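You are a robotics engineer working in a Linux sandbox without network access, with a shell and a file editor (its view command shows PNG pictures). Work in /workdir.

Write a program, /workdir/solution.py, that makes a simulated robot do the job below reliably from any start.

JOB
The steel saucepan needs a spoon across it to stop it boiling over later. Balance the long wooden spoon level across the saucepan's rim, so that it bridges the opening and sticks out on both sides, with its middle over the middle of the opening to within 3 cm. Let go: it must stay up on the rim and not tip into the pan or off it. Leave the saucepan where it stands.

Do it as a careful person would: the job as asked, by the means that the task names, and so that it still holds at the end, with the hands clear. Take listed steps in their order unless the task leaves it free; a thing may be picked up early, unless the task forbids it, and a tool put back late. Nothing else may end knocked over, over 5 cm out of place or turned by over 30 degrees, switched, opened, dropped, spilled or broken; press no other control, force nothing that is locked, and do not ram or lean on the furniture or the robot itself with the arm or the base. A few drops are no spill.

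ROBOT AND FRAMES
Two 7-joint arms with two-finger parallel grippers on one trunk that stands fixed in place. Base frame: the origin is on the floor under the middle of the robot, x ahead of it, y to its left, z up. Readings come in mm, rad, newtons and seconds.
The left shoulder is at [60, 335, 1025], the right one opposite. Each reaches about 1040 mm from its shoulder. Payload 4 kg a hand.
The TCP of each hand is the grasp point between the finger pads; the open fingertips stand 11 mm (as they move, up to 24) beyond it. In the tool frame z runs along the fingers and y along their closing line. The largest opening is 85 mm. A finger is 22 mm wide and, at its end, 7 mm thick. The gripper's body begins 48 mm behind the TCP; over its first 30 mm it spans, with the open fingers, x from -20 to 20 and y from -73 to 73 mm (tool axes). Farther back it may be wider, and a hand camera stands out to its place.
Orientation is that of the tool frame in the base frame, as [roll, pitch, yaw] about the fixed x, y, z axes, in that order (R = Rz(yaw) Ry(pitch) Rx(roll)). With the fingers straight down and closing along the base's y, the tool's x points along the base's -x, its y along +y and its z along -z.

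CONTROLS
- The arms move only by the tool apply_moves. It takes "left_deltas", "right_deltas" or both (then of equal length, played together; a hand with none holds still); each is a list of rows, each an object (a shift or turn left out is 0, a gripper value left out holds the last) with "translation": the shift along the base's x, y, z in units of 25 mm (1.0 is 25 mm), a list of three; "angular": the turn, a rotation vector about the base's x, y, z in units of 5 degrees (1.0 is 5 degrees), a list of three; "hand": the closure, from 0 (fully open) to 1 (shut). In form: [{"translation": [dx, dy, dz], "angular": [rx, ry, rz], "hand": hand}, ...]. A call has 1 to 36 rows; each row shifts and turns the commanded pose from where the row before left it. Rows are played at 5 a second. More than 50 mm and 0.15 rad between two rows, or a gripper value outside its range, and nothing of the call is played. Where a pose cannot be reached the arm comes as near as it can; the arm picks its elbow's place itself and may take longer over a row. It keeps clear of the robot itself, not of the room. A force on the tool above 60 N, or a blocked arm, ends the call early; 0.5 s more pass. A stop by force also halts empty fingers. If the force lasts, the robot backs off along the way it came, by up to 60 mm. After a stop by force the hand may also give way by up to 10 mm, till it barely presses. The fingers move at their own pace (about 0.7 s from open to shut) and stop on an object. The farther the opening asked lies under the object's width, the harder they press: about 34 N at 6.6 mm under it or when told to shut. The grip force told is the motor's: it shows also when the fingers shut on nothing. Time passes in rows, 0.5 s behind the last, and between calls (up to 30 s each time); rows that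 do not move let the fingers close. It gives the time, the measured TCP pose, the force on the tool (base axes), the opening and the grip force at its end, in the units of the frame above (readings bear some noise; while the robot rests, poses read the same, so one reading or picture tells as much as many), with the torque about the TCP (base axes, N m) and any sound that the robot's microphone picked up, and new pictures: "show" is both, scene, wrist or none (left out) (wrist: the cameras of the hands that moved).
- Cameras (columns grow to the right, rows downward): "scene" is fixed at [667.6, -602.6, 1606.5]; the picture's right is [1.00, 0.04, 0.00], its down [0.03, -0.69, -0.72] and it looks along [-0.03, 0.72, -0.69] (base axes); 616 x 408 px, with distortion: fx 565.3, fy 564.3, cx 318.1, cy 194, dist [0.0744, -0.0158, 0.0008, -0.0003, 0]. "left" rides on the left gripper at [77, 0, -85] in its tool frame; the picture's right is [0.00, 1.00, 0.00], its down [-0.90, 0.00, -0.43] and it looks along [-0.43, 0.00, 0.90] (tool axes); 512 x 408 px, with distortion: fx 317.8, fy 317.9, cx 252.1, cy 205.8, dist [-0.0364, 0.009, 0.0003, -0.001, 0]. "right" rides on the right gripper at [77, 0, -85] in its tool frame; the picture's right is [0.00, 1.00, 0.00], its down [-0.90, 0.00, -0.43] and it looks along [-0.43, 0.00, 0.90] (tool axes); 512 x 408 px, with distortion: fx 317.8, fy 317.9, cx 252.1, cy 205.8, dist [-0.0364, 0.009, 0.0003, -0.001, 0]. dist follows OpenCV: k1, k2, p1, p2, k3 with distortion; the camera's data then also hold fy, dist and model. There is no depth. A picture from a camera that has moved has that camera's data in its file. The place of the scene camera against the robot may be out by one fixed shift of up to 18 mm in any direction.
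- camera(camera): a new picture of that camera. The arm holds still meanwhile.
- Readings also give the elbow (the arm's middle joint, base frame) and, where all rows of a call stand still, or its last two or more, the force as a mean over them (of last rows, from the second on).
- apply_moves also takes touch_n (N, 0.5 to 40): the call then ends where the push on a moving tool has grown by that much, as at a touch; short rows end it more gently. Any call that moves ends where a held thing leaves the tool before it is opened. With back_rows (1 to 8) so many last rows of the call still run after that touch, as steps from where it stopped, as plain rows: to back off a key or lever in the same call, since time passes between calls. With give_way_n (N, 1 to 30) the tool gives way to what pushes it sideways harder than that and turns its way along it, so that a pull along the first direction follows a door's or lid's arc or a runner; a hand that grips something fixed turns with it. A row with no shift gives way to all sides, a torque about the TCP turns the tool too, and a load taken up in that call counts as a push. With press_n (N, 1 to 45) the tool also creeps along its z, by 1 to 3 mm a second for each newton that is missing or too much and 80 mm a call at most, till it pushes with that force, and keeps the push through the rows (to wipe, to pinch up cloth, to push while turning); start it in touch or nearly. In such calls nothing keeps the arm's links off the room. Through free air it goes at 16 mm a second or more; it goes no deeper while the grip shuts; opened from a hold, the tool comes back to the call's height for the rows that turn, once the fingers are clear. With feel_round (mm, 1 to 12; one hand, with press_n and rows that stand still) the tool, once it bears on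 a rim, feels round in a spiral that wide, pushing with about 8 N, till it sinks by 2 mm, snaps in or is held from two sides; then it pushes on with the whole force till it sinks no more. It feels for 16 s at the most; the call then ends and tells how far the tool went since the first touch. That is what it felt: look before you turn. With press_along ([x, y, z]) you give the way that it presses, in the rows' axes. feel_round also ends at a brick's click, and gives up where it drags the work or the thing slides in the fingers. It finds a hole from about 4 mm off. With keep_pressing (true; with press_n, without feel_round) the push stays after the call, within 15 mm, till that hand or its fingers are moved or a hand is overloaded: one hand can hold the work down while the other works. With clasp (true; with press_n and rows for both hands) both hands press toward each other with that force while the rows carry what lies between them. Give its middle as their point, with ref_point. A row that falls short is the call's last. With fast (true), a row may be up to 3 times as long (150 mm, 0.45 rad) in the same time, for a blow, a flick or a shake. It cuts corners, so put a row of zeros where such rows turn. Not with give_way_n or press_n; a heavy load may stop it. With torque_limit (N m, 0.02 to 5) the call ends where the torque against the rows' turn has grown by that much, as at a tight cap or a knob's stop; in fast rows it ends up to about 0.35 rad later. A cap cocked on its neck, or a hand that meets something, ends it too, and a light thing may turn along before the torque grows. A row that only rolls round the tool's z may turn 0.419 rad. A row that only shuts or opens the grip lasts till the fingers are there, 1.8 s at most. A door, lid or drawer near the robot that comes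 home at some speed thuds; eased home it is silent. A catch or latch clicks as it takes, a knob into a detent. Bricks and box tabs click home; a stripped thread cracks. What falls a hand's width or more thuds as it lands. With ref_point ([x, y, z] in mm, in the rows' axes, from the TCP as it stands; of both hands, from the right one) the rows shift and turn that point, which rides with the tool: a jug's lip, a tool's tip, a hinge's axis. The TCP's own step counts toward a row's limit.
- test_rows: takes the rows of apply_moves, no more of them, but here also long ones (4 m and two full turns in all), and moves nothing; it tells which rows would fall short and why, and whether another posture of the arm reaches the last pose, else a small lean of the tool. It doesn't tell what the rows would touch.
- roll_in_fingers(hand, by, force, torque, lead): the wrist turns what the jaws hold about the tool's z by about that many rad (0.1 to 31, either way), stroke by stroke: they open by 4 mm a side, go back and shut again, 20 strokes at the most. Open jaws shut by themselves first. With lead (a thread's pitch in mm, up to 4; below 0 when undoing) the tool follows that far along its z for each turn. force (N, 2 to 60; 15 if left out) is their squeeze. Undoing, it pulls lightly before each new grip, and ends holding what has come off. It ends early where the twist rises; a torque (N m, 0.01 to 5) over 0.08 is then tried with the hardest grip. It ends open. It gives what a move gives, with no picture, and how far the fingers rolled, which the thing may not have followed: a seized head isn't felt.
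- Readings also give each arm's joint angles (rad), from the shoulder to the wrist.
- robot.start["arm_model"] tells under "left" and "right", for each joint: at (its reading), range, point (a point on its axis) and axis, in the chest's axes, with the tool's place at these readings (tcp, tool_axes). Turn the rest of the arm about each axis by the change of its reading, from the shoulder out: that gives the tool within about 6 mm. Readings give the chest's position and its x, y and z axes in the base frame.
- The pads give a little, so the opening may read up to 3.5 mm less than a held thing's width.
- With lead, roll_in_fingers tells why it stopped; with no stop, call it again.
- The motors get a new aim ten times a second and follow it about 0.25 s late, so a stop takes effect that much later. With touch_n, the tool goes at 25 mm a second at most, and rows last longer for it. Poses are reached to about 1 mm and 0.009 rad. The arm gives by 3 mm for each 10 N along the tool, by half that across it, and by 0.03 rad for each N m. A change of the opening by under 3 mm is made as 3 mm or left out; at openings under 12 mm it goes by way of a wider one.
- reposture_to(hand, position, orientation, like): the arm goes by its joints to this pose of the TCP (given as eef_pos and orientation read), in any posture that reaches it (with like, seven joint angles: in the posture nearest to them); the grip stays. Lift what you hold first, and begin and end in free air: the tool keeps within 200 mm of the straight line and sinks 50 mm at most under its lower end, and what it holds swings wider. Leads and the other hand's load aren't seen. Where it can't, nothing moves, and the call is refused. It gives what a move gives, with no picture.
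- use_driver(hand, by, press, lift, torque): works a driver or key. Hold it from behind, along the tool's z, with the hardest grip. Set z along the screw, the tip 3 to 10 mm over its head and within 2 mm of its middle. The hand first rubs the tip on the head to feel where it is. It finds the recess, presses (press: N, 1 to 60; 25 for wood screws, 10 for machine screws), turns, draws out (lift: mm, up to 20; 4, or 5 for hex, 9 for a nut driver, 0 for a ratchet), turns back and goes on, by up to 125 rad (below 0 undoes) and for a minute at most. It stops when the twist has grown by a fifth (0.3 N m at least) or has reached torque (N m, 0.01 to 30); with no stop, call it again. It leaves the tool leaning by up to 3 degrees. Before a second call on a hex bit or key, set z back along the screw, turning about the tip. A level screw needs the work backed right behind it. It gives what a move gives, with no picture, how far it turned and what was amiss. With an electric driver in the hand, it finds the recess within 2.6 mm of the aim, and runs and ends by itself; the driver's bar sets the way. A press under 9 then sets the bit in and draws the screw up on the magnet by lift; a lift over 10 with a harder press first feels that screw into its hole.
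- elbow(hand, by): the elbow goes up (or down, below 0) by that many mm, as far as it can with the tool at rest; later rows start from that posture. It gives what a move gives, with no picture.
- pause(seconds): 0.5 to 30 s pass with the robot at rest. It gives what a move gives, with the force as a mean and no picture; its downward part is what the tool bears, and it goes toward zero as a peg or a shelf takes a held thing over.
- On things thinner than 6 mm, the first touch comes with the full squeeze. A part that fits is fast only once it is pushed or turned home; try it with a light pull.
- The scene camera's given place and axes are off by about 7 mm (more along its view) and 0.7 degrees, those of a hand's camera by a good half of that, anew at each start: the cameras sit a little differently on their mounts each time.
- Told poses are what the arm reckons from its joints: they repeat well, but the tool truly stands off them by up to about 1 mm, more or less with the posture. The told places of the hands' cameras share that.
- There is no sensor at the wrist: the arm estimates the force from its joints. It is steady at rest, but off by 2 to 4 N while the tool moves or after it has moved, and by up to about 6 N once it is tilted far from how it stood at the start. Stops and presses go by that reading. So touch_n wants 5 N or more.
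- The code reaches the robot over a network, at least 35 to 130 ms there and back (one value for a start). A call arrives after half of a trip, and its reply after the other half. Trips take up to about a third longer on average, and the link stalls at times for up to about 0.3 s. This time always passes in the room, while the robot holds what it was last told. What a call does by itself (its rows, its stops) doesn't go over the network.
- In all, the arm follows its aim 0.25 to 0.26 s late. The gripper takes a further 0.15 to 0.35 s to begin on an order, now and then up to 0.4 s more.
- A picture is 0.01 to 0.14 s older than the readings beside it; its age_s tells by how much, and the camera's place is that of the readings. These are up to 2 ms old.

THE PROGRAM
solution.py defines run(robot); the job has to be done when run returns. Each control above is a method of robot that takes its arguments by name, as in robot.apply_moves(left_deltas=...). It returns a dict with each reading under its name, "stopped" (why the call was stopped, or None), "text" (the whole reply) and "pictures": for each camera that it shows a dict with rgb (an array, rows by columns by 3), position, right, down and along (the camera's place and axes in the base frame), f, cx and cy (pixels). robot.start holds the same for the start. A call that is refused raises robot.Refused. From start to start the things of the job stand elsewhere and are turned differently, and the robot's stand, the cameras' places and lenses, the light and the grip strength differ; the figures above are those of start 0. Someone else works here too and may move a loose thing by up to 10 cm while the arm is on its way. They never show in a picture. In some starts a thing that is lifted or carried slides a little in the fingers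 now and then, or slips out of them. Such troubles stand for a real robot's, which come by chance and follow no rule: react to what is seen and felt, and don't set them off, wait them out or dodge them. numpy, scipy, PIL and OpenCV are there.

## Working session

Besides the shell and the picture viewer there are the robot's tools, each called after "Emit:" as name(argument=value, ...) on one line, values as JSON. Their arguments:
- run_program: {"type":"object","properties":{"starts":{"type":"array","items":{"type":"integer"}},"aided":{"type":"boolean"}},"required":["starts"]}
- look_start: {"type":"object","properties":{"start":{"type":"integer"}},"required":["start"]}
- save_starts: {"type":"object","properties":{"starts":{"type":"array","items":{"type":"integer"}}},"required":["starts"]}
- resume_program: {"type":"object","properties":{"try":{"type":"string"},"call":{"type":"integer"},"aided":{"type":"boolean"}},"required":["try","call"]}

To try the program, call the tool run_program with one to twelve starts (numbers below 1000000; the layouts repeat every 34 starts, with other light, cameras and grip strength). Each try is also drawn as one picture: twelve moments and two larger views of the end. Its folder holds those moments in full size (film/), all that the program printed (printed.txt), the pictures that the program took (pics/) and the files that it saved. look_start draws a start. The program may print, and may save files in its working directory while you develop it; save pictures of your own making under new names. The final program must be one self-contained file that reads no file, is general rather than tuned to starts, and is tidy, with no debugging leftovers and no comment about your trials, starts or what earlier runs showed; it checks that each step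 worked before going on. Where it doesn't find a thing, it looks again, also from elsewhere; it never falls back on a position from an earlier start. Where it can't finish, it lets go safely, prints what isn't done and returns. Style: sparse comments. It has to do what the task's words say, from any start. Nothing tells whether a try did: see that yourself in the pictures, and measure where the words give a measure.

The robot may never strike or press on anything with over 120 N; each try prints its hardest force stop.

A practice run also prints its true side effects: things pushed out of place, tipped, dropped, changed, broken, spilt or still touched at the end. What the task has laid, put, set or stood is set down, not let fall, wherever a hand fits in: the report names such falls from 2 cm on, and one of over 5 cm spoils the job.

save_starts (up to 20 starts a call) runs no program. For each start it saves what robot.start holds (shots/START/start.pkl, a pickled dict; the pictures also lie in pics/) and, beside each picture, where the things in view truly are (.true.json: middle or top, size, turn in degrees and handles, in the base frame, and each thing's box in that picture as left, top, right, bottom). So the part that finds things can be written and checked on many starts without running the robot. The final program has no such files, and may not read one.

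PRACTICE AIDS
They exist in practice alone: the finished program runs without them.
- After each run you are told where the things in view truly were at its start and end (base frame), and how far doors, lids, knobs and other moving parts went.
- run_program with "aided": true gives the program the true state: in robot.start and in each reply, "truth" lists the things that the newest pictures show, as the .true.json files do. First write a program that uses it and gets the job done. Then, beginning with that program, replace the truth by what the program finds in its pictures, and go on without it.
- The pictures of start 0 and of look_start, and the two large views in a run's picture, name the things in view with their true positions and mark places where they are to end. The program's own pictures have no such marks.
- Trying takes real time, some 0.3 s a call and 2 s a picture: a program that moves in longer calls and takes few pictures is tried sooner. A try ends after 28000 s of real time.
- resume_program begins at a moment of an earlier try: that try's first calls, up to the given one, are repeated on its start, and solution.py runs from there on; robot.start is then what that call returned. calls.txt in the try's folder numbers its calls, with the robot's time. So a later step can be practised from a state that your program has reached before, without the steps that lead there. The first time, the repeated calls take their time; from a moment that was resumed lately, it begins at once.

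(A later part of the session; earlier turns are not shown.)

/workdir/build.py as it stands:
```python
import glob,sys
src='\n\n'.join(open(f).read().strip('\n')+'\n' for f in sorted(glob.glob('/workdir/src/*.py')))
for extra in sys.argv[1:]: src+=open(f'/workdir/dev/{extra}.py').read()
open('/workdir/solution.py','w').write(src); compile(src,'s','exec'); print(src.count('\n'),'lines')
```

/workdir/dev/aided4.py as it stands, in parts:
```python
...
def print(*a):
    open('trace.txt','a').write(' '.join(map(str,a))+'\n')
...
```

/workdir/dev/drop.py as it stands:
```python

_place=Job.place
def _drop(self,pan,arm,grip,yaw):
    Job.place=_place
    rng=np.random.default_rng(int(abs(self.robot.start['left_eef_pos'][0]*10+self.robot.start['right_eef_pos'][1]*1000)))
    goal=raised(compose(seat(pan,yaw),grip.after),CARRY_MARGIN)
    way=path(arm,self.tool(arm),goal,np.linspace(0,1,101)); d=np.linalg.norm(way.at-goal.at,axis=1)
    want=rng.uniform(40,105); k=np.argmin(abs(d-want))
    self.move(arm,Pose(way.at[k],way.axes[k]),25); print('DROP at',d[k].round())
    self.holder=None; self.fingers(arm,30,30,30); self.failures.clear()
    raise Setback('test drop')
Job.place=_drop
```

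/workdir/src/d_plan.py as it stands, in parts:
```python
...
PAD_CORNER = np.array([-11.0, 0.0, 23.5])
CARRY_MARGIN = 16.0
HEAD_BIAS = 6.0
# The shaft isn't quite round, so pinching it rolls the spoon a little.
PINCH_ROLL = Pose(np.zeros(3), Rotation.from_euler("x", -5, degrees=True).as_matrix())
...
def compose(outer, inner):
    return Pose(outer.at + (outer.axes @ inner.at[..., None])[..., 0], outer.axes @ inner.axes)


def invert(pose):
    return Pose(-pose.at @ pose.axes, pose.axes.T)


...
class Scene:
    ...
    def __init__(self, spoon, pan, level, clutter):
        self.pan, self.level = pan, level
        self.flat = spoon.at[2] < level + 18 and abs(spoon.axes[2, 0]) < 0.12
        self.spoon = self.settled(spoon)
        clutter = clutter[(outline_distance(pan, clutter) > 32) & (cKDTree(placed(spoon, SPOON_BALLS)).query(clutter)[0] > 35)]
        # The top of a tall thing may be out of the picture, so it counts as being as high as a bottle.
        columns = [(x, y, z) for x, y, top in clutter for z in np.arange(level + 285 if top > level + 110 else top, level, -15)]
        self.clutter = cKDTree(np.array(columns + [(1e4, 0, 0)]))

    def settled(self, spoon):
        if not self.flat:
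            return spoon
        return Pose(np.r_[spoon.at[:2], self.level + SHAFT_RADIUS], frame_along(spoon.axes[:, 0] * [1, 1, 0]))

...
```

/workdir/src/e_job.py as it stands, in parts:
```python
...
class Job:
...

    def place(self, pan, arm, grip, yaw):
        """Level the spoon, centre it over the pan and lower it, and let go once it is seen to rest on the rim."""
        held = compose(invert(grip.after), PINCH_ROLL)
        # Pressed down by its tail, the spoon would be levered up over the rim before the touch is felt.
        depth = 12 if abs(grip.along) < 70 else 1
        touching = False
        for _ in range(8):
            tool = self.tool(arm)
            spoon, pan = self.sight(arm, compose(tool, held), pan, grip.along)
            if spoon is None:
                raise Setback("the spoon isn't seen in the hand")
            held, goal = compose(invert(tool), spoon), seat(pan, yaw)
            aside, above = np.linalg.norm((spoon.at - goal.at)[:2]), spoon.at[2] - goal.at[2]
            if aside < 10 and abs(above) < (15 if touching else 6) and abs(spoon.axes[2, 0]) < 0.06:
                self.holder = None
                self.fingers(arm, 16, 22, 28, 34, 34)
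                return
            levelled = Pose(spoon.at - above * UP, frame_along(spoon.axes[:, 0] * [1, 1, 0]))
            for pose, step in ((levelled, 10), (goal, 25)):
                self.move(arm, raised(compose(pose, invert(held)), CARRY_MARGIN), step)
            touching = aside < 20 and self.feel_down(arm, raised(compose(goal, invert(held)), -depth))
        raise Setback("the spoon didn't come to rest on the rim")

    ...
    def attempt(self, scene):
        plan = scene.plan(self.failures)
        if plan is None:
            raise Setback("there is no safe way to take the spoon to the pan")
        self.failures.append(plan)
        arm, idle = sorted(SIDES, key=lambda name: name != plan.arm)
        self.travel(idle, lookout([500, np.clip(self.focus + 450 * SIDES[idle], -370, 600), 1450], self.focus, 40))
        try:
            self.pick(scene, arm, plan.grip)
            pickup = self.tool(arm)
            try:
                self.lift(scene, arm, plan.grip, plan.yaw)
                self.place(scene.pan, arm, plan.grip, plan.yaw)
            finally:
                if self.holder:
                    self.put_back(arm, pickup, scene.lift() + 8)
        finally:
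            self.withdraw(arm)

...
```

```bash
cd /workdir && python - <<'E'
p='src/d_plan.py'; s=open(p).read()
s=s.replace("CARRY_MARGIN = 16.0\n","")
s=s.replace("""        self.spoon = self.settled(spoon)
        clutter""","""        self.spoon = self.settled(spoon)
        # A leaning spoon is gripped deeper, so it can sink farther in the fingers on its way over the rim.
        self.margin = 16.0 if self.flat else 30.0
        clutter""")
s=s.replace("CARRY_MARGIN","self.margin")
open(p,'w').write(s)
p='src/e_job.py'; s=open(p).read()
s=s.replace("def place(self, pan, arm, grip, yaw):","def place(self, scene, arm, grip, yaw):")
s=s.replace("        held = compose(invert(grip.after), PINCH_ROLL)\n","        pan, held = scene.pan, compose(invert(grip.after), PINCH_ROLL)\n")
s=s.replace("CARRY_MARGIN","scene.margin")
s=s.replace("self.place(scene.pan, arm","self.place(scene, arm")
s=s.replace("(15 if touching else 6)","(scene.margin - 5 if touching else 6)")
open(p,'w').write(s)
p='dev/drop.py'; s=open(p).read()
s=s.replace("def _drop(self,pan,arm,grip,yaw):","def _drop(self,scene,arm,grip,yaw):\n    pan=scene.pan").replace("CARRY_MARGIN","scene.margin").replace("self.failures.clear()","self.failures[:]=[self.failures[0]._replace(arm=None)]")
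open(p,'w').write(s)
E
grep -n CARRY src/* dev/*; python build.py hook drop; sed -n '/def place/,/didn.t come to rest/p' solution.py
```

```text
826 lines
def placed(pose, balls):
    return pose.at[..., None, :] + balls[:, :3] @ np.swapaxes(pose.axes, -1, -2)


def pan_distance(pan, points):
    """How far the points are from the pan's wall or handle."""
    offset = points - pan.at
    wall = np.hypot(np.maximum(abs(np.hypot(offset[..., 0], offset[..., 1]) - (PAN_RADIUS - 4)) - 4, 0),
                    np.maximum(offset[..., 2], 0))
    out = compass(pan.heading)
    nearest = np.clip(offset @ out, PAN_RADIUS + 10, PAN_HANDLE_END - 10)[..., None] * out - 6 * UP
    return np.minimum(wall, np.linalg.norm(offset - nearest, axis=-1) - 14)


def outline_distance(pan, points):
    """How far the points are outside the pan's outline as seen from above."""
    at_rim = points * [1, 1, 0] + pan.at[2] * UP
    return np.minimum(pan_distance(pan, at_rim), np.linalg.norm(at_rim - pan.at, axis=-1) - PAN_RADIUS)


def seat(pan, yaw):
    """The spoon's pose on the rim. It is set a little toward its tail, which brings the heavy head nearer the middle."""
    return Pose(pan.at + SHAFT_RADIUS * UP - HEAD_BIAS * compass(yaw), frame_along(compass(yaw)))


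class Scene:
    """Where the spoon, the pan, the counter top and the other things on it are."""

    def __init__(self, spoon, pan, level, clutter):
        self.pan, self.level = pan, level
        self.flat = spoon.at[2] < level + 18 and abs(spoon.axes[2, 0]) < 0.12
        self.spoon = self.settled(spoon)
        # A leaning spoon is gripped deeper, so it can sink farther in the fingers on its way over the rim.
        self.margin = 16.0 if self.flat else 30.0
        clutter = clutter[(outline_distance(pan, clutter) > 32) & (cKDTree(placed(spoon, SPOON_BALLS)).query(clutter)[0] > 35)]
        # The top of a tall thing may be out of the picture, so it counts as being as high as a bottle.
        columns = [(x, y, z) for x, y, top in clutter for z in np.arange(level + 285 if top > level + 110 else top, level, -15)]
        self.clutter = cKDTree(np.array(columns + [(1e4, 0, 0)]))

    def settled(self, spoon):
        if not self.flat:
            return spoon
        return Pose(np.r_[spoon.at[:2], self.level + SHAFT_RADIUS], frame_along(spoon.axes[:, 0] * [1, 1, 0]))

    def lift(self):
        """How far the spoon has to rise to pass over the rim."""
        lowest = self.spoon.at[2] - SPOON_HALF * abs(self.spoon.axes[2, 0]) - SHAFT_RADIUS
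        return max(self.pan.at[2] - lowest, 0) + self.margin

    def sidestep(self, spoon):
        """The shortest level shift that takes the spoon out from under the pan's rim and handle."""
        shifts = np.concatenate([length * compass(rad(np.arange(0, 360, 20.0))) for length in range(0, 120, 3)])
        gaps = outline_distance(self.pan, placed(spoon, SPOON_BALLS) + shifts[:, None]) - SPOON_BALLS[:, 3]
        return shifts[np.argmax(gaps.min(1) > 10)]

    def pan_gap(self, pose, balls):
        return (pan_distance(self.pan, placed(pose, balls)) - balls[:, 3]).min(-1)

    def clutter_gap(self, pose, balls):
        return (self.clutter.query(placed(pose, balls))[0] - balls[:, 3]).min(-1)

    def crowding(self, tool, grip, opening):
        """A cost for how near the hand comes to the pan, and hand and spoon to other things; infinite if they would touch."""
        balls = hand_balls(opening)
        pan_gap = np.min(self.pan_gap(tool, balls))
        gap = min(np.min(self.clutter_gap(tool, balls)), np.min(self.clutter_gap(compose(tool, invert(grip.after)), SPOON_BALLS)))
        return max(25 - pan_gap, 0) / 3 + max(50 - gap, 0) ** 2 / 60 if pan_gap > 8 and gap > 0 else np.inf

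    def grips(self):
        """Ways to pinch the shaft, with their costs, as tool poses in the spoon's frame before and after the fingers close.

        On the counter, a hand turned askew to the shaft reaches farther; closing the fingers turns the spoon into line.
        A spoon that leans on the pan is instead taken from the side, with the hand rolled about the shaft.
        """
        if self.flat:
            depth, leans, turns = SHAFT_RADIUS, (15, 25, 35, 45, 52), [(skew, 0) for skew in range(-48, 49, 12)]
        else:
            depth, leans, turns = 13.0, (0, 15, 30, 45, 55), [(0, roll) for roll in range(-45, 46, 15)]
        alongs = (-130, -115, -55, -40, -20, 0, 20, 40)
        for facing, along, lean, (skew, roll) in itertools.product((0, 180), alongs, leans, turns):
            corner = np.array([along, 0, 0]) + depth * tool_axes(rad(facing), 0.0, rad(roll))[:, 2]
            before, after = (tool_axes(*rad([yaw, lean, roll])) for yaw in (facing + skew, facing))
            cost = facing / 60 + ((along - 20) / 40) ** 2 + ((lean - 35) / 10) ** 2 / 2 + abs(skew) / 2.5 + abs(roll) / 10
            yield cost, Grip(along, NARROW_OPENING + 0.4 * abs(skew), *(Pose(corner - axes @ PAD_CORNER, axes) for axes in (before, after)))

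    def grasp_cost(self, grasp, grip):
        """The crowding on the way down to the spoon; infinite if closing the fingers would swing the spoon into the pan."""
        swing = np.linspace(placed(self.spoon, SPOON_BALLS), placed(compose(grasp, invert(grip.after)), SPOON_BALLS), 5)
        gaps = (outline_distance(self.pan, swing) - SPOON_BALLS[:, 3]).min(1)
        if gaps.min() < min(gaps[0] - 2, 15) or (grasp.at + grasp.axes @ PAD_CORNER)[2] < self.level - 1:
            return np.inf
        return self.crowding(Pose(grasp.at + np.outer(np.linspace(0, self.lift(), 5), UP), grasp.axes), grip, grip.opening)

    def plan(self, failures):
        """The cheapest arm, grip and bearing on the rim, shunning those that have failed; None if there is none."""
        yaws = rad(np.arange(0, 360, 6.0))
        yaws = yaws[abs(np.sin(yaws - self.pan.heading)) > 0.55]
        seats = raised(seat(self.pan, yaws), self.margin)
        options = []
        for (cost, grip), arm in itertools.product(self.grips(), SIDES):
            grasp = compose(self.spoon, grip.before)
            reach = max(strain(arm, grasp), strain(arm, raised(grasp, self.lift())))
            if reach < np.inf:
                turns = wrap(yaws - bearing(compose(grasp, invert(grip.after)).axes[:, 0]))
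                costs = np.maximum(strain(arm, compose(seats, grip.after)), reach) + 2 * abs(turns)
                cost += sum(1 + 2 * (failed.grip.along == grip.along) for failed in failures if failed.arm == arm)
                options.append((cost + costs, arm, grip, grasp))
        best = Plan(np.inf, None, None, None)
        for costs, arm, grip, grasp in sorted(options, key=lambda option: option[0].min()):
            if costs.min() >= best.cost:
                break
            costs = costs + self.grasp_cost(grasp, grip)
            for k in np.argsort(costs):
                if costs[k] >= best.cost:
                    break
                over = compose(Pose(seats.at[k], seats.axes[k]), grip.after)
                way = path(arm, raised(grasp, self.lift()), over, np.linspace(0, 1, 7))
                cost = costs[k] + self.crowding(way, grip, NARROW_OPENING)
                if cost < best.cost and strain(arm, way).max() < np.inf:
                    best = Plan(cost, arm, grip, yaws[k])
        return best if best.arm else None


class Setback(Exception):
    """A step didn't work out; the job starts over from a new look."""


def fingertip_reach(opening):
    return 24.5 - 13.5 * ((opening - 11) / 74) ** 2


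def lookout(camera, target_y, lean):
    """The tool pose that puts its camera there, rolled toward the counter at target_y."""
    axes = tool_axes(0.0, rad(lean), np.clip(np.arctan2(target_y - camera[1], 480), -0.7, 0.7))
    return Pose(np.array(camera) - axes @ CAMERA_ON_TOOL, axes)


class Job:
    def __init__(self, robot):
        self.robot = robot
        self.readings = dict(robot.start)
        self.focus = np.mean([self.tool(arm).at[1] for arm in SIDES])
        self.level = None
        self.level_felt = False
        self.holder = None
        self.failures = []

    def tool(self, arm):
        return Pose(np.array(self.readings[arm + "_eef_pos"], float),
                    Rotation.from_euler("xyz", self.readings[arm + "_orientation"]).as_matrix())

    def note(self, reply):
        self.readings.update(reply)
        if self.holder and self.readings[self.holder + "_width"] < 5:
            self.holder = None
            raise Setback("the spoon slipped out of the fingers")
        return reply

    def look(self, *cameras):
        return [View(name, self.note(self.robot.camera(camera=name))["pictures"][name]) for name in cameras]

    def travel(self, arm, goal, step=35.0, opening=None, **options):
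        """Go straight toward the pose; returns why the robot stopped early, if it did."""
        start = self.tool(arm)
        marks = path(arm, start, goal, np.linspace(0, 1, 9)).axes
        turn = Rotation.from_matrix(marks[1:] @ marks[:-1].transpose(0, 2, 1)).magnitude().max() * 8
        count = int(max(np.linalg.norm(goal.at - start.at) / step, turn / 0.1)) + 1
        shares = np.linspace(0, 1, count + 1)
        if count > 4 and not options:
            shares = 0.5 * shares + 0.25 * (1 - np.cos(np.pi * shares))
        way = path(arm, start, goal, shares)
        turns = Rotation.from_matrix(way.axes[1:] @ way.axes[:-1].transpose(0, 2, 1)).as_rotvec(degrees=True)
        rows = [{"translation": (shift / 25).tolist(), "angular": (spin / 5).tolist()}
                for shift, spin in zip(np.diff(way.at, axis=0), turns)]
        if opening is not None:
            rows[0]["hand"] = 1 - opening / FULL_OPENING
        for first in range(0, count, 36):
            stopped = self.note(self.robot.apply_moves(**{arm + "_deltas": rows[first:first + 36]}, **options))["stopped"]
            if stopped:
                return stopped
        return None

    def move(self, arm, goal, step=35.0, opening=None):
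        for _ in range(2):
            stopped = self.travel(arm, goal, step, opening)
            if stopped:
                break
            if np.linalg.norm(self.tool(arm).at - goal.at) < 4:
                return
        raise Setback(f"the {arm} hand didn't get where it should ({stopped or 'out of reach'})")

    def fingers(self, arm, *openings):
        rows = [{"hand": 1 - opening / FULL_OPENING} for opening in openings]
        return self.note(self.robot.apply_moves(**{arm + "_deltas": rows}))[arm + "_width"]

    def feel_down(self, arm, lowest):
        """Lower the tool till it bears on something. The force reading is rough, so only a stop that repeats counts."""
        previous = np.inf
        for _ in range(8):
            if not self.travel(arm, lowest, step=2.0, touch_n=5):
                return False
            height = self.tool(arm).at[2]
            if height > previous - 1:
                return True
            previous = height
        return False

    def lookouts(self, middle, lean):
        right = max(middle - 230, -330)
        places = {"left": max(middle + 230, right + 380), "right": right}
        return {arm: lookout([520, y, 1410], middle + 60 * SIDES[arm], lean) for arm, y in places.items()}

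    def unfold(self):
        """Swing both arms up over the counter, with the elbows up and the wrists untwisted."""
        for arm, pose in self.lookouts(self.focus, 31).items():
            with contextlib.suppress(self.robot.Refused):
                self.note(self.robot.reposture_to(hand=arm, position=pose.at.tolist(),
                                                  orientation=Rotation.from_matrix(pose.axes).as_euler("xyz").tolist(),
                                                  like=joint_angles(arm, pose)[0].tolist()))

    def survey(self):
        """Find the spoon and the pan, from other places too if need be. Returns them and the hands' last views."""
        for shift in (0, 140, -140, 350, -350):
            views = []
            for lean in (31, 45):
                poses = self.lookouts(self.focus + shift, lean)
                for arm in sorted(SIDES, key=lambda arm: SIDES[arm] * (self.tool(arm).at[1] - poses[arm].at[1])):
                    self.travel(arm, poses[arm], opening=FULL_OPENING)
                views += self.look(*SIDES)
            views += self.look("scene")
            known = self.level is not None
            spoon = find_spoon(views, self.level + np.arange(-8, 220, 8.0) if known else np.arange(700, 1150, 8.0))
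            if spoon is None:
                continue
            level = self.level if known else spoon.at[2] - SHAFT_RADIUS
            pan = find_pan(views, level)
            if pan is not None:
                self.level, self.focus = level, (spoon.at[1] + pan.at[1]) / 2
                return spoon, pan, dict(zip(SIDES, views[2:]))
        raise Setback("the spoon and the pan weren't both found")

    def scan(self, views):
        """Step each camera aside for a stereo pair, to learn what else stands on the counter."""
        points = []
        for arm, first in views.items():
            tool = self.tool(arm)
            self.travel(arm, Pose(tool.at - 75 * first.axes[0], tool.axes), step=20)
            points.append(find_clutter(first, *self.look(arm), self.level))
        return np.vstack(points)

    def sight(self, arm, spoon, pan, pivot):
        """Look again at the spoon by this hand (None if it isn't there) and at the pan, which the arm may hide."""
        views = self.look(arm, *(name for name in (*SIDES, "scene") if name != arm))
        seen = find_pan(views, self.level)
        if seen and np.linalg.norm(seen.at - pan.at) < 130:
            pan = Pan(seen.at, pan.heading)
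        return track_spoon(views, spoon, pivot), pan

    def confirm(self, scene, arm, grip):
        """Correct the spoon's place from close by, and make sure that nothing has been moved."""
        spoon, pan = self.sight(arm, scene.spoon, scene.pan, grip.along)
        if spoon is None or np.linalg.norm((placed(spoon, SPOON_BALLS) - placed(scene.spoon, SPOON_BALLS))[:, :2], axis=1).max() > 15:
            raise Setback("the spoon isn't where it was seen")
        if np.linalg.norm(pan.at - scene.pan.at) > 20:
            raise Setback("the pan isn't where it was seen")
        scene.spoon = scene.settled(spoon)

    def pick(self, scene, arm, grip):
        def grasp(height):
            return raised(compose(scene.spoon, grip.before), height)

        self.move(arm, grasp(max(scene.lift() + 10, 60)), opening=grip.opening)
        self.confirm(scene, arm, grip)
        self.move(arm, grasp(45) if scene.flat else backed(grasp(0), 45), 25)
        self.confirm(scene, arm, grip)
        if scene.flat:
            self.move(arm, grasp(14), 20)
            if not self.feel_down(arm, grasp(-18)):
                raise Setback("the fingertips didn't find the counter")
            sink = (fingertip_reach(NARROW_OPENING) - fingertip_reach(grip.opening)) * abs(grasp(0).axes[2, 2])
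            if sink > 0.5:
                self.move(arm, raised(self.tool(arm), sink))
        else:
            self.move(arm, grasp(0), 10)
        tool = self.tool(arm)
        self.confirm(scene, arm, grip)
        if abs((grasp(0).at - tool.at) @ scene.spoon.axes[:, 1]) > 8:
            raise Setback("the spoon isn't between the fingers")
        if not 7 < self.fingers(arm, *np.arange(grip.opening - 4.5, 8, -4.5), 0, 0) < 17:
            self.fingers(arm, grip.opening + 10)
            raise Setback("the fingers didn't close on the shaft")
        self.holder = arm
        if scene.flat and not self.level_felt:
            self.level, self.level_felt = (tool.at + tool.axes @ PAD_CORNER)[2], True
            scene.pan = Pan(np.r_[scene.pan.at[:2], self.level + PAN_HEIGHT], scene.pan.heading)

    def lift(self, scene, arm, grip, yaw):
        """Raise the spoon above the rim, after taking it toward the pan low over the counter for as long as there is room."""
        tool = self.tool(arm)
        if scene.flat:
            self.move(arm, Pose(tool.at + 22 * UP + scene.sidestep(compose(tool, invert(grip.after))), tool.axes), 11)
            goal = raised(compose(seat(scene.pan, yaw), grip.after), 22 - PAN_HEIGHT)
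            way = path(arm, self.tool(arm), goal, np.linspace(0, 1, 21))
            things = ((way, hand_balls(NARROW_OPENING)), (compose(way, invert(grip.after)), SPOON_BALLS))
            room = np.min([gap(*thing) for gap in (scene.pan_gap, scene.clutter_gap) for thing in things], 0)
            last = np.argmax((room < 60) | (strain(arm, way) == np.inf)) - 1
            if last > 0:
                self.move(arm, Pose(way.at[last], way.axes[last]), 25)
        self.move(arm, raised(self.tool(arm), tool.at[2] + scene.lift() - self.tool(arm).at[2]), 20)

    def place(self, scene, arm, grip, yaw):
        """Level the spoon, centre it over the pan and lower it, and let go once it is seen to rest on the rim."""
        pan, held = scene.pan, compose(invert(grip.after), PINCH_ROLL)
        # Pressed down by its tail, the spoon would be levered up over the rim before the touch is felt.
        depth = 12 if abs(grip.along) < 70 else 1
        touching = False
        for _ in range(8):
            tool = self.tool(arm)
            spoon, pan = self.sight(arm, compose(tool, held), pan, grip.along)
            if spoon is None:
                raise Setback("the spoon isn't seen in the hand")
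            held, goal = compose(invert(tool), spoon), seat(pan, yaw)
            aside, above = np.linalg.norm((spoon.at - goal.at)[:2]), spoon.at[2] - goal.at[2]
            if aside < 10 and abs(above) < (scene.margin - 5 if touching else 6) and abs(spoon.axes[2, 0]) < 0.06:
                self.holder = None
                self.fingers(arm, 16, 22, 28, 34, 34)
                return
            levelled = Pose(spoon.at - above * UP, frame_along(spoon.axes[:, 0] * [1, 1, 0]))
            for pose, step in ((levelled, 10), (goal, 25)):
                self.move(arm, raised(compose(pose, invert(held)), scene.margin), step)
            touching = aside < 20 and self.feel_down(arm, raised(compose(goal, invert(held)), -depth))
        raise Setback("the spoon didn't come to rest on the rim")
```

Emit:
run_program(starts=[18,21,1,3,9,13,14,19], aided=true)

```text
start 18: the program ran to its end; ended at 112 s after 93 calls; force stops 0; side effects: none; picture: runs/015_start18/film.png
truly, at the start (base frame, mm): wooden spoon middle [565.0, -25.0, 922.0], turned -90.0 degrees; saucepan middle [811.0, -200.0, 963.0], turned 0.0 degrees
truly, at the end (base frame, mm): wooden spoon middle [724.0, -194.0, 1014.0], turned -66.0 degrees; saucepan middle [811.0, -200.0, 963.0], turned 0.0 degrees; cereal bowl middle [668.0, -500.0, 948.0], turned 180.0 degrees
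truly, parts that move: towel drawer slides from 0 (shut) to 400 (open) mm: 0 at the start, 0 to 0 on the way, 0 at the end; spray bottle trigger turns from 0 (shut) to 20 (open) degrees: -0 at the start, -0 to -0 on the way, -0 at the end
DROP at 69.0
Looking again: test drop.
The spoon lies across the rim, its middle 6 mm from the middle of the opening.

start 21: the program ran to its end; ended at 180 s after 151 calls; force stops 0; side effects: none; picture: runs/015_start21/film.png
truly, at the start (base frame, mm): wooden spoon middle [510.0, -30.0, 922.0], turned -90.0 degrees; saucepan middle [605.0, -328.0, 963.0], turned 8.0 degrees; cereal bowl middle [581.0, -550.0, 948.0], turned 180.0 degrees
truly, at the end (base frame, mm): wooden spoon middle [520.0, -323.0, 1014.0], turned -90.0 degrees; saucepan middle [605.0, -328.0, 963.0], turned 8.0 degrees; cereal bowl middle [581.0, -550.0, 948.0], turned 180.0 degrees; spray bottle trigger middle [900.0, -78.0, 1139.0], turned to -0.0 degrees (shut 0.0, open 20.0)
truly, parts that move: spray bottle trigger turns from 0 (shut) to 20 (open) degrees: -0 at the start, -0 to -0 on the way, -0 at the end; towel drawer slides from 0 (shut) to 400 (open) mm: 0 at the start, 0 to 0 on the way, 0 at the end
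Looking again: the spoon isn't where it was seen.
Looking again: the spoon slipped out of the fingers.
DROP at 97.0
Looking again: test drop.
The spoon lies across the rim, its middle 14 mm from the middle of the opening.

start 1: the program ran to its end; ended at 112 s after 92 calls; force stops 0; side effects: none; picture: runs/015_start1/film.png
truly, at the start (base frame, mm): wooden spoon middle [551.0, -68.0, 922.0], turned -90.0 degrees; saucepan middle [765.0, -150.0, 963.0], turned 0.0 degrees; cereal bowl middle [622.0, -450.0, 948.0], turned 180.0 degrees
truly, at the end (base frame, mm): wooden spoon middle [680.0, -144.0, 1014.0], turned -85.0 degrees; saucepan middle [765.0, -150.0, 963.0], turned 0.0 degrees; cereal bowl middle [622.0, -450.0, 948.0], turned 180.0 degrees; spray bottle trigger middle [941.0, 22.0, 1139.0], turned to -0.0 degrees (shut 0.0, open 20.0)
truly, parts that move: towel drawer slides from 0 (shut) to 400 (open) mm: 0 at the start, 0 to 0 on the way, 0 at the end; spray bottle trigger turns from 0 (shut) to 20 (open) degrees: -0 at the start, -0 to -0 on the way, -0 at the end
DROP at 92.0
Looking again: test drop.
The spoon lies across the rim, its middle 5 mm from the middle of the opening.

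start 3: the program ran to its end; ended at 110 s after 93 calls; force stops 0; side effects: none; picture: runs/015_start3/film.png
truly, at the start (base frame, mm): wooden spoon middle [525.0, -204.0, 922.0], turned -90.0 degrees; saucepan middle [783.0, -250.0, 963.0], turned 0.0 degrees; cereal bowl middle [640.0, -550.0, 948.0], turned 180.0 degrees
truly, at the end (base frame, mm): wooden spoon middle [701.0, -245.0, 1014.0], turned -72.0 degrees; saucepan middle [783.0, -250.0, 963.0], turned 0.0 degrees; cereal bowl middle [640.0, -550.0, 948.0], turned 180.0 degrees
truly, parts that move: towel drawer slides from 0 (shut) to 400 (open) mm: 0 at the start, 0 to 0 on the way, 0 at the end; spray bottle trigger turns from 0 (shut) to 20 (open) degrees: -0 at the start, -0 to -0 on the way, -0 at the end
DROP at 70.0
Looking again: test drop.
The spoon lies across the rim, its middle 3 mm from the middle of the opening.

start 9: the program ran to its end; ended at 190 s after 161 calls; force stops 0; side effects: none; picture: runs/015_start9/film.png
truly, at the start (base frame, mm): wooden spoon middle [611.0, 9.0, 923.0], turned -90.0 degrees; saucepan middle [721.0, -320.0, 963.0], turned -16.0 degrees
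truly, at the end (base frame, mm): wooden spoon middle [635.0, -287.0, 1014.0], turned -84.0 degrees; saucepan middle [721.0, -320.0, 963.0], turned -16.0 degrees; cereal bowl middle [702.0, -550.0, 948.0], turned 180.0 degrees
truly, parts that move: towel drawer slides from 0 (shut) to 400 (open) mm: 0 at the start, 0 to 0 on the way, 0 at the end; spray bottle trigger turns from 0 (shut) to 20 (open) degrees: -0 at the start, -0 to -0 on the way, -0 at the end
Looking again: the spoon slipped out of the fingers.
Looking again: the spoon slipped out of the fingers.
DROP at 63.0
Looking again: test drop.
The spoon lies across the rim, its middle 9 mm from the middle of the opening.

start 13: the program ran to its end; ended at 125 s after 94 calls; force stops 0; side effects: none; picture: runs/015_start13/film.png
truly, at the start (base frame, mm): wooden spoon middle [515.0, 97.0, 922.0], turned -90.0 degrees; saucepan middle [743.0, -200.0, 963.0], turned 0.0 degrees; cereal bowl middle [600.0, -500.0, 948.0], turned 180.0 degrees
truly, at the end (base frame, mm): wooden spoon middle [655.0, -192.0, 1014.0], turned -83.0 degrees; saucepan middle [740.0, -197.0, 963.0], turned 1.0 degrees; cereal bowl middle [600.0, -500.0, 948.0], turned 180.0 degrees; spray bottle trigger middle [919.0, -28.0, 1139.0], turned to -0.0 degrees (shut 0.0, open 20.0)
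truly, parts that move: spray bottle trigger turns from 0 (shut) to 20 (open) degrees: -0 at the start, -0 to -0 on the way, -0 at the end; towel drawer slides from 0 (shut) to 400 (open) mm: 0 at the start, 0 to 0 on the way, 0 at the end
DROP at 78.0
Looking again: test drop.
The spoon lies across the rim, its middle 6 mm from the middle of the opening.

start 14: the program ran to its end; ended at 110 s after 94 calls; force stops 0; side effects: none; picture: runs/015_start14/film.png
truly, at the start (base frame, mm): wooden spoon middle [570.0, 44.0, 922.0], turned -90.0 degrees; saucepan middle [843.0, -220.0, 963.0], turned 0.0 degrees
truly, at the end (base frame, mm): wooden spoon middle [751.0, -214.0, 1014.0], turned -60.0 degrees; saucepan middle [843.0, -220.0, 963.0], turned 0.0 degrees; cereal bowl middle [700.0, -520.0, 948.0], turned -180.0 degrees
truly, parts that move: towel drawer slides from 0 (shut) to 400 (open) mm: 0 at the start, 0 to 0 on the way, 0 at the end; spray bottle trigger turns from 0 (shut) to 20 (open) degrees: -0 at the start, -0 to -0 on the way, -0 at the end
DROP at 52.0
Looking again: test drop.
The spoon lies across the rim, its middle 7 mm from the middle of the opening.

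start 19: the program ran to its end; ended at 110 s after 94 calls; force stops 0; side effects: none; picture: runs/015_start19/film.png
truly, at the start (base frame, mm): wooden spoon middle [530.0, 122.0, 922.0], turned -90.0 degrees; saucepan middle [676.0, -227.0, 963.0], turned -83.0 degrees
truly, at the end (base frame, mm): wooden spoon middle [658.0, -143.0, 1014.0], turned -46.0 degrees; saucepan middle [676.0, -227.0, 963.0], turned -83.0 degrees; cereal bowl middle [606.0, -500.0, 948.0], turned 180.0 degrees; spray bottle trigger middle [924.0, -28.0, 1139.0], turned to -0.0 degrees (shut 0.0, open 20.0)
truly, parts that move: towel drawer slides from 0 (shut) to 400 (open) mm: 0 at the start, 0 to 0 on the way, 0 at the end; spray bottle trigger turns from 0 (shut) to 20 (open) degrees: -0 at the start, -0 to -0 on the way, -0 at the end
DROP at 64.0
Looking again: test drop.
The spoon lies across the rim, its middle 7 mm from the middle of the opening.
```

```bash
cd /workdir && python build.py hook; ls runs/015_start9; cat runs/015_start9/printed.txt; cat dev/panmoves.py
```

```text
813 lines
calls.txt
film
film.png
log.json
pics
printed.txt
solution.py
trace.txt
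Looking again: the spoon slipped out of the fingers.
Looking again: the spoon slipped out of the fingers.
DROP at 63.0
Looking again: test drop.
The spoon lies across the rim, its middle 9 mm from the middle of the opening.
import json,sys
for run in sys.argv[1:]:
    L=json.load(open(run+'/log.json')); p={}
    for e in L:
        for t in e['truth'] or []:
            if t['name']!='wooden spoon':
                if t['name'] in p and max(abs(a-b) for a,b in zip(t['centre'],p[t['name']]))>0: print(run,e['n'],e['tag'],t['name'],p[t['name']],'->',t['centre'],t.get('yaw'))
                p[t['name']]=t['centre']
```

Emit:
run_program(starts=[28,29,30,31,32,33], aided=true)

```text
start 28: the program ran to its end; ended at 78 s after 59 calls; force stops 0; side effects: none; picture: runs/016_start28/film.png
truly, at the start (base frame, mm): wooden spoon middle [510.0, -128.0, 922.0], turned -90.0 degrees; saucepan middle [728.0, -82.0, 963.0], turned 71.0 degrees
truly, at the end (base frame, mm): wooden spoon middle [696.0, -160.0, 1014.0], turned -54.0 degrees; saucepan middle [728.0, -82.0, 963.0], turned 71.0 degrees
truly, parts that move: towel drawer slides from 0 (shut) to 400 (open) mm: 0 at the start, 0 to 0 on the way, 0 at the end
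The spoon lies across the rim, its middle 3 mm from the middle of the opening.

start 29: the program ran to its end; ended at 72 s after 60 calls; force stops 0; side effects: none; picture: runs/016_start29/film.png
truly, at the start (base frame, mm): wooden spoon middle [587.0, 22.0, 922.0], turned -90.0 degrees; saucepan middle [826.0, -227.0, 963.0], turned -86.0 degrees; cereal bowl middle [702.0, -500.0, 948.0], turned -180.0 degrees
truly, at the end (base frame, mm): wooden spoon middle [816.0, -137.0, 1014.0], turned -48.0 degrees; saucepan middle [826.0, -227.0, 963.0], turned -86.0 degrees; cereal bowl middle [702.0, -500.0, 948.0], turned -180.0 degrees
truly, parts that move: towel drawer slides from 0 (shut) to 400 (open) mm: 0 at the start, 0 to 0 on the way, 0 at the end; spray bottle trigger turns from 0 (shut) to 20 (open) degrees: -0 at the start, -0 to -0 on the way, -0 at the end
The spoon lies across the rim, its middle 9 mm from the middle of the opening.

start 30: the program ran to its end; ended at 78 s after 59 calls; force stops 0; side effects: none; picture: runs/016_start30/film.png
truly, at the start (base frame, mm): wooden spoon middle [628.0, 103.0, 923.0], turned -90.0 degrees; saucepan middle [696.0, -150.0, 963.0], turned 0.0 degrees; cereal bowl middle [553.0, -450.0, 948.0], turned 180.0 degrees
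truly, at the end (base frame, mm): wooden spoon middle [611.0, -144.0, 1014.0], turned -84.0 degrees; saucepan middle [696.0, -150.0, 963.0], turned 0.0 degrees; spray bottle trigger middle [872.0, 22.0, 1139.0], turned to -0.0 degrees (shut 0.0, open 20.0); cereal bowl middle [553.0, -450.0, 948.0], turned 180.0 degrees; spray bottle middle [853.0, -10.0, 1049.0], turned -120.0 degrees
truly, parts that move: spray bottle trigger turns from 0 (shut) to 20 (open) degrees: -0 at the start, -0 to -0 on the way, -0 at the end; towel drawer slides from 0 (shut) to 400 (open) mm: 0 at the start, 0 to 0 on the way, 0 at the end
The spoon lies across the rim, its middle 7 mm from the middle of the opening.

start 31: the program ran to its end; ended at 75 s after 60 calls; force stops 0; side effects: none; picture: runs/016_start31/film.png
truly, at the start (base frame, mm): wooden spoon middle [510.0, 119.0, 922.0], turned -90.0 degrees; saucepan middle [682.0, -109.0, 963.0], turned 91.0 degrees; cereal bowl middle [552.0, -450.0, 948.0], turned -180.0 degrees
truly, at the end (base frame, mm): wooden spoon middle [679.0, -188.0, 1014.0], turned -54.0 degrees; saucepan middle [682.0, -109.0, 963.0], turned 91.0 degrees; cereal bowl middle [552.0, -450.0, 948.0], turned -180.0 degrees; spray bottle trigger middle [871.0, 22.0, 1139.0], turned to -0.0 degrees (shut 0.0, open 20.0); spray bottle middle [852.0, -10.0, 1049.0], turned -120.0 degrees
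truly, parts that move: spray bottle trigger turns from 0 (shut) to 20 (open) degrees: -0 at the start, -0 to -0 on the way, -0 at the end; towel drawer slides from 0 (shut) to 400 (open) mm: 0 at the start, 0 to 0 on the way, 0 at the end
The spoon lies across the rim, its middle 7 mm from the middle of the opening.

start 32: the program ran to its end; ended at 72 s after 60 calls; force stops 0; side effects: none; picture: runs/016_start32/film.png
truly, at the start (base frame, mm): wooden spoon middle [570.0, -96.0, 922.0], turned -90.0 degrees; saucepan middle [843.0, -230.0, 963.0], turned 0.0 degrees
truly, at the end (base frame, mm): wooden spoon middle [755.0, -222.0, 1014.0], turned -48.0 degrees; saucepan middle [843.0, -230.0, 963.0], turned 0.0 degrees; cereal bowl middle [700.0, -530.0, 948.0], turned 180.0 degrees
truly, parts that move: towel drawer slides from 0 (shut) to 400 (open) mm: 0 at the start, 0 to 0 on the way, 0 at the end; spray bottle trigger turns from 0 (shut) to 20 (open) degrees: -0 at the start, -0 to -0 on the way, -0 at the end
The spoon lies across the rim, its middle 7 mm from the middle of the opening.

start 33: the program ran to its end; ended at 109 s after 92 calls; force stops 0; side effects: none; picture: runs/016_start33/film.png
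truly, at the start (base frame, mm): wooden spoon middle [518.0, 67.0, 922.0], turned -90.0 degrees; saucepan middle [673.0, -74.0, 963.0], turned 82.0 degrees; cereal bowl middle [573.0, -500.0, 948.0], turned 180.0 degrees
truly, at the end (base frame, mm): wooden spoon middle [659.0, -153.0, 1014.0], turned -60.0 degrees; saucepan middle [673.0, -74.0, 963.0], turned 82.0 degrees; spray bottle trigger middle [892.0, -28.0, 1139.0], turned to -0.0 degrees (shut 0.0, open 20.0); cereal bowl middle [573.0, -500.0, 948.0], turned 180.0 degrees
truly, parts that move: spray bottle trigger turns from 0 (shut) to 20 (open) degrees: -0 at the start, -0 to -0 on the way, -0 at the end; towel drawer slides from 0 (shut) to 400 (open) mm: 0 at the start, 0 to 0 on the way, 0 at the end
Looking again: the spoon slipped out of the fingers.
The spoon lies across the rim, its middle 3 mm from the middle of the opening.
```

```bash
cd /workdir && python build.py && grep -n -i -E "truth|hook|open\(|json|pickle|debug|trial|start [0-9]" solution.py; python -m pyflakes solution.py 2>&1 | head; awk 'length>130' solution.py | wc -l
```

```text
774 lines
python3.13: No module named pyflakes
2
```

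Emit:
run_program(starts=[102,103,104,105,106,107,108,109,110,111,112,113])

```text
start 102: the program ran to its end; ended at 72 s after 59 calls; force stops 0; side effects: none; picture: runs/017_start102/film.png
truly, at the start (base frame, mm): wooden spoon middle [656.0, 105.0, 923.0], turned -90.0 degrees; saucepan middle [797.0, -150.0, 963.0], turned 0.0 degrees; cereal bowl middle [654.0, -450.0, 948.0], turned 180.0 degrees
truly, at the end (base frame, mm): wooden spoon middle [710.0, -144.0, 1014.0], turned -66.0 degrees; saucepan middle [797.0, -150.0, 963.0], turned 0.0 degrees; cereal bowl middle [654.0, -450.0, 948.0], turned 180.0 degrees
truly, parts that move: spray bottle trigger turns from 0 (shut) to 20 (open) degrees: -0 at the start, -0 to -0 on the way, -0 at the end; towel drawer slides from 0 (shut) to 400 (open) mm: 0 at the start, 0 to 0 on the way, 0 at the end
The spoon lies across the rim, its middle 4 mm from the middle of the opening.

start 103: the program ran to its end; ended at 74 s after 59 calls; force stops 0; side effects: none; picture: runs/017_start103/film.png
truly, at the start (base frame, mm): wooden spoon middle [551.0, -68.0, 922.0], turned -90.0 degrees; saucepan middle [765.0, -150.0, 963.0], turned 0.0 degrees
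truly, at the end (base frame, mm): wooden spoon middle [678.0, -144.0, 1014.0], turned -78.0 degrees; saucepan middle [765.0, -150.0, 963.0], turned 0.0 degrees; cereal bowl middle [622.0, -450.0, 948.0], turned 180.0 degrees; spray bottle trigger middle [941.0, 22.0, 1139.0], turned to -0.0 degrees (shut 0.0, open 20.0)
truly, parts that move: towel drawer slides from 0 (shut) to 400 (open) mm: 0 at the start, 0 to 0 on the way, 0 at the end; spray bottle trigger turns from 0 (shut) to 20 (open) degrees: -0 at the start, -0 to -0 on the way, -0 at the end
The spoon lies across the rim, its middle 8 mm from the middle of the opening.

start 104: the program ran to its end; ended at 75 s after 60 calls; force stops 0; side effects: none; picture: runs/017_start104/film.png
truly, at the start (base frame, mm): wooden spoon middle [592.0, -31.0, 923.0], turned -90.0 degrees; saucepan middle [604.0, -339.0, 963.0], turned -179.0 degrees; cereal bowl middle [546.0, -550.0, 948.0], turned 180.0 degrees; spray bottle trigger middle [865.0, -78.0, 1139.0], turned to -0.0 degrees (shut 0.0, open 20.0); spray bottle middle [846.0, -110.0, 1049.0], turned -120.0 degrees; dish soap middle [866.0, 50.0, 1026.0], turned -90.0 degrees
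truly, at the end (base frame, mm): wooden spoon middle [682.0, -329.0, 1014.0], turned -49.0 degrees; saucepan middle [604.0, -339.0, 963.0], turned -179.0 degrees; spray bottle trigger middle [865.0, -78.0, 1139.0], turned to -0.0 degrees (shut 0.0, open 20.0); cereal bowl middle [546.0, -550.0, 948.0], turned 180.0 degrees
truly, parts that move: spray bottle trigger turns from 0 (shut) to 20 (open) degrees: -0 at the start, -0 to -0 on the way, -0 at the end; towel drawer slides from 0 (shut) to 400 (open) mm: 0 at the start, 0 to 0 on the way, 0 at the end
The spoon lies across the rim, its middle 9 mm from the middle of the opening.

start 105: the program ran to its end; ended at 70 s after 59 calls; force stops 0; side effects: none; picture: runs/017_start105/film.png
truly, at the start (base frame, mm): wooden spoon middle [525.0, -204.0, 922.0], turned -90.0 degrees; saucepan middle [783.0, -250.0, 963.0], turned 0.0 degrees; cereal bowl middle [640.0, -550.0, 948.0], turned -180.0 degrees
truly, at the end (base frame, mm): wooden spoon middle [696.0, -244.0, 1014.0], turned -66.0 degrees; saucepan middle [783.0, -250.0, 963.0], turned 0.0 degrees; cereal bowl middle [640.0, -550.0, 948.0], turned -180.0 degrees
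truly, parts that move: towel drawer slides from 0 (shut) to 400 (open) mm: 0 at the start, 0 to 0 on the way, 0 at the end; spray bottle trigger turns from 0 (shut) to 20 (open) degrees: -0 at the start, -0 to -0 on the way, -0 at the end
The spoon lies across the rim, its middle 5 mm from the middle of the opening.

start 106: the program ran to its end; ended at 76 s after 60 calls; force stops 0; side effects: none; picture: runs/017_start106/film.png
truly, at the start (base frame, mm): wooden spoon middle [505.0, 160.0, 922.0], turned -90.0 degrees; saucepan middle [817.0, -38.0, 963.0], turned 90.0 degrees
truly, at the end (base frame, mm): wooden spoon middle [803.0, -118.0, 1014.0], turned -36.0 degrees; saucepan middle [817.0, -38.0, 963.0], turned 90.0 degrees; cereal bowl middle [700.0, -423.0, 948.0], turned 180.0 degrees
truly, parts that move: towel drawer slides from 0 (shut) to 400 (open) mm: 0 at the start, 0 to 0 on the way, 0 at the end; spray bottle trigger turns from 0 (shut) to 20 (open) degrees: -0 at the start, -0 to -0 on the way, -0 at the end
The spoon lies across the rim, its middle 12 mm from the middle of the opening.

start 107: the program ran to its end; ended at 108 s after 93 calls; force stops 0; side effects: none; picture: runs/017_start107/film.png
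truly, at the start (base frame, mm): wooden spoon middle [625.0, -360.0, 922.0], turned -90.0 degrees; saucepan middle [843.0, -316.0, 963.0], turned 0.0 degrees
truly, at the end (base frame, mm): wooden spoon middle [765.0, -305.0, 1014.0], turned -133.0 degrees; saucepan middle [843.0, -316.0, 963.0], turned 0.0 degrees
truly, parts that move: towel drawer slides from 0 (shut) to 400 (open) mm: 0 at the start, 0 to 0 on the way, 0 at the end; spray bottle trigger turns from 0 (shut) to 20 (open) degrees: -0 at the start, -0 to -0 on the way, -0 at the end
Looking again: the spoon slipped out of the fingers.
The spoon lies across the rim, its middle 11 mm from the middle of the opening.

start 108: the program ran to its end; ended at 98 s after 84 calls; force stops 0; side effects: none; picture: runs/017_start108/film.png
truly, at the start (base frame, mm): wooden spoon middle [508.0, 71.0, 922.0], turned -90.0 degrees; saucepan middle [709.0, -200.0, 963.0], turned 0.0 degrees
truly, at the end (base frame, mm): wooden spoon middle [623.0, -195.0, 1014.0], turned -84.0 degrees; saucepan middle [709.0, -200.0, 963.0], turned 0.0 degrees; spray bottle trigger middle [885.0, -28.0, 1139.0], turned to -0.0 degrees (shut 0.0, open 20.0); cereal bowl middle [566.0, -500.0, 948.0], turned 180.0 degrees
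truly, parts that move: spray bottle trigger turns from 0 (shut) to 20 (open) degrees: -0 at the start, -0 to -0 on the way, -0 at the end; towel drawer slides from 0 (shut) to 400 (open) mm: 0 at the start, 0 to 0 on the way, 0 at the end
Looking again: the spoon isn't where it was seen.
The spoon lies across the rim, its middle 6 mm from the middle of the opening.

start 109: the program ran to its end; ended at 61 s after 48 calls; force stops 0; side effects: none; picture: runs/017_start109/film.png
truly, at the start (base frame, mm): wooden spoon middle [538.0, -224.0, 922.0], turned -90.0 degrees; saucepan middle [807.0, -250.0, 963.0], turned 0.0 degrees
truly, at the end (base frame, mm): wooden spoon middle [714.0, -244.0, 1014.0], turned -61.0 degrees; saucepan middle [807.0, -250.0, 963.0], turned 0.0 degrees; cereal bowl middle [664.0, -550.0, 948.0], turned 180.0 degrees
truly, parts that move: towel drawer slides from 0 (shut) to 400 (open) mm: 0 at the start, 0 to 0 on the way, 0 at the end; spray bottle trigger turns from 0 (shut) to 20 (open) degrees: -0 at the start, -0 to -0 on the way, -0 at the end
Looking again: the spoon slipped out of the fingers.
The spoon lies across the rim, its middle 9 mm from the middle of the opening.

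start 110: the program ran to its end; ended at 103 s after 85 calls; force stops 0; side effects: none; picture: runs/017_start110/film.png
truly, at the start (base frame, mm): wooden spoon middle [513.0, -129.0, 922.0], turned -90.0 degrees; saucepan middle [739.0, -153.0, 963.0], turned 119.0 degrees; cereal bowl middle [700.0, -482.0, 948.0], turned -180.0 degrees
truly, at the end (base frame, mm): wooden spoon middle [774.0, -225.0, 1014.0], turned -24.0 degrees; saucepan middle [739.0, -153.0, 963.0], turned 119.0 degrees; cereal bowl middle [700.0, -482.0, 948.0], turned -180.0 degrees
truly, parts that move: towel drawer slides from 0 (shut) to 400 (open) mm: 0 at the start, 0 to 0 on the way, 0 at the end
Looking again: the spoon isn't where it was seen.
The spoon lies across the rim, its middle 5 mm from the middle of the opening.

start 111: the program ran to its end; ended at 75 s after 59 calls; force stops 0; side effects: none; picture: runs/017_start111/film.png
truly, at the start (base frame, mm): wooden spoon middle [611.0, 9.0, 923.0], turned -90.0 degrees; saucepan middle [721.0, -320.0, 963.0], turned -16.0 degrees
truly, at the end (base frame, mm): wooden spoon middle [638.0, -292.0, 1014.0], turned -60.0 degrees; saucepan middle [721.0, -320.0, 963.0], turned -16.0 degrees; cereal bowl middle [702.0, -550.0, 948.0], turned 180.0 degrees
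truly, parts that move: towel drawer slides from 0 (shut) to 400 (open) mm: 0 at the start, 0 to 0 on the way, 0 at the end
The spoon lies across the rim, its middle 7 mm from the middle of the opening.

start 112: the program ran to its end; ended at 72 s after 59 calls; force stops 0; side effects: none; picture: runs/017_start112/film.png
truly, at the start (base frame, mm): wooden spoon middle [561.0, 11.0, 922.0], turned -90.0 degrees; saucepan middle [797.0, -200.0, 963.0], turned 0.0 degrees; cereal bowl middle [654.0, -500.0, 948.0], turned 180.0 degrees
truly, at the end (base frame, mm): wooden spoon middle [714.0, -196.0, 1014.0], turned -54.0 degrees; saucepan middle [797.0, -200.0, 963.0], turned 0.0 degrees; cereal bowl middle [654.0, -500.0, 948.0], turned 180.0 degrees
truly, parts that move: towel drawer slides from 0 (shut) to 400 (open) mm: 0 at the start, 0 to 0 on the way, 0 at the end; spray bottle trigger turns from 0 (shut) to 20 (open) degrees: -0 at the start, -0 to -0 on the way, -0 at the end
The spoon lies across the rim, its middle 3 mm from the middle of the opening.

start 113: the program ran to its end; ended at 71 s after 59 calls; force stops 0; side effects: none; picture: runs/017_start113/film.png
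truly, at the start (base frame, mm): wooden spoon middle [559.0, -20.0, 923.0], turned -90.0 degrees; saucepan middle [771.0, -250.0, 963.0], turned 0.0 degrees
truly, at the end (base frame, mm): wooden spoon middle [680.0, -246.0, 1014.0], turned -59.0 degrees; saucepan middle [771.0, -250.0, 963.0], turned 0.0 degrees; cereal bowl middle [628.0, -550.0, 948.0], turned -180.0 degrees
truly, parts that move: towel drawer slides from 0 (shut) to 400 (open) mm: 0 at the start, 0 to 0 on the way, 0 at the end; spray bottle trigger turns from 0 (shut) to 20 (open) degrees: -0 at the start, -0 to -0 on the way, -0 at the end
The spoon lies across the rim, its middle 9 mm from the middle of the opening.
```

```bash
cd /workdir && cat > dev/score.py <<'E'
import sys,numpy as np
for l in sys.stdin:
    if not l.strip(): continue
    n,sx,sy,sz,syaw,px,py,pyaw=map(float,l.split())
    c=np.array([px,py])-83*np.array([np.cos(np.radians(pyaw)),np.sin(np.radians(pyaw))])
    d=np.array([sx,sy])-c; u=np.array([np.cos(np.radians(syaw)),np.sin(np.radians(syaw))])
    print(int(n),'dist %.1f along %.1f across %.1f z %d angle to handle %.0f'%(np.hypot(*d),d@u,d@[-u[1],u[0]],sz,abs((syaw-pyaw+90)%180-90)))
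E
python dev/score.py <<'E'
102 710 -144 1014 -66 797 -150 0
103 678 -144 1014 -78 765 -150 0
104 682 -329 1014 -49 604 -339 -179
105 696 -244 1014 -66 783 -250 0
106 803 -118 1014 -36 817 -38 90
107 765 -305 1014 -133 843 -316 0
108 623 -195 1014 -84 709 -200 0
109 714 -244 1014 -61 807 -250 0
110 774 -225 1014 -24 739 -153 119
111 638 -292 1014 -60 721 -320 -16
112 714 -196 1014 -54 797 -200 0
113 680 -246 1014 -59 771 -250 0
E
cat runs/017_start109/calls.txt | cut -c1-200 | tail -25
```

```text
102 dist 7.2 along -7.1 across -1.2 z 1014 angle to handle 66
103 dist 7.2 along -6.7 across -2.7 z 1014 angle to handle 78
104 dist 9.9 along -9.7 across 1.8 z 1014 angle to handle 50
105 dist 7.2 along -7.1 across -1.2 z 1014 angle to handle 66
106 dist 14.3 along -13.1 across -5.8 z 1014 angle to handle 54
107 dist 12.1 along -11.5 across -3.8 z 1014 angle to handle 47
108 dist 5.8 along -5.3 across -2.5 z 1014 angle to handle 84
109 dist 11.7 along -10.1 across -5.8 z 1014 angle to handle 61
110 dist 5.3 along -5.0 across -1.6 z 1014 angle to handle 37
111 dist 6.0 along -6.0 across -0.2 z 1014 angle to handle 44
112 dist 4.0 along -3.2 across 2.4 z 1014 angle to handle 54
113 dist 8.9 along -7.5 across -4.8 z 1014 angle to handle 59
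24 34.1 s camera
25 35.8 s apply_moves
26 38.0 s apply_moves
27 39.3 s apply_moves
28 39.4 s camera
29 39.4 s camera
30 39.5 s camera
31 44.4 s apply_moves
32 45.5 s apply_moves
33 47.1 s apply_moves
34 47.2 s camera
35 47.2 s camera
36 47.3 s camera
37 48.9 s apply_moves
38 51.1 s apply_moves
39 52.3 s apply_moves
40 55.3 s apply_moves
41 57.7 s apply_moves
42 57.7 s camera
43 57.8 s camera
44 59.0 s apply_moves
45 60.9 s apply_moves
46 61.0 s camera
47 61.1 s camera
48 61.2 s camera
```

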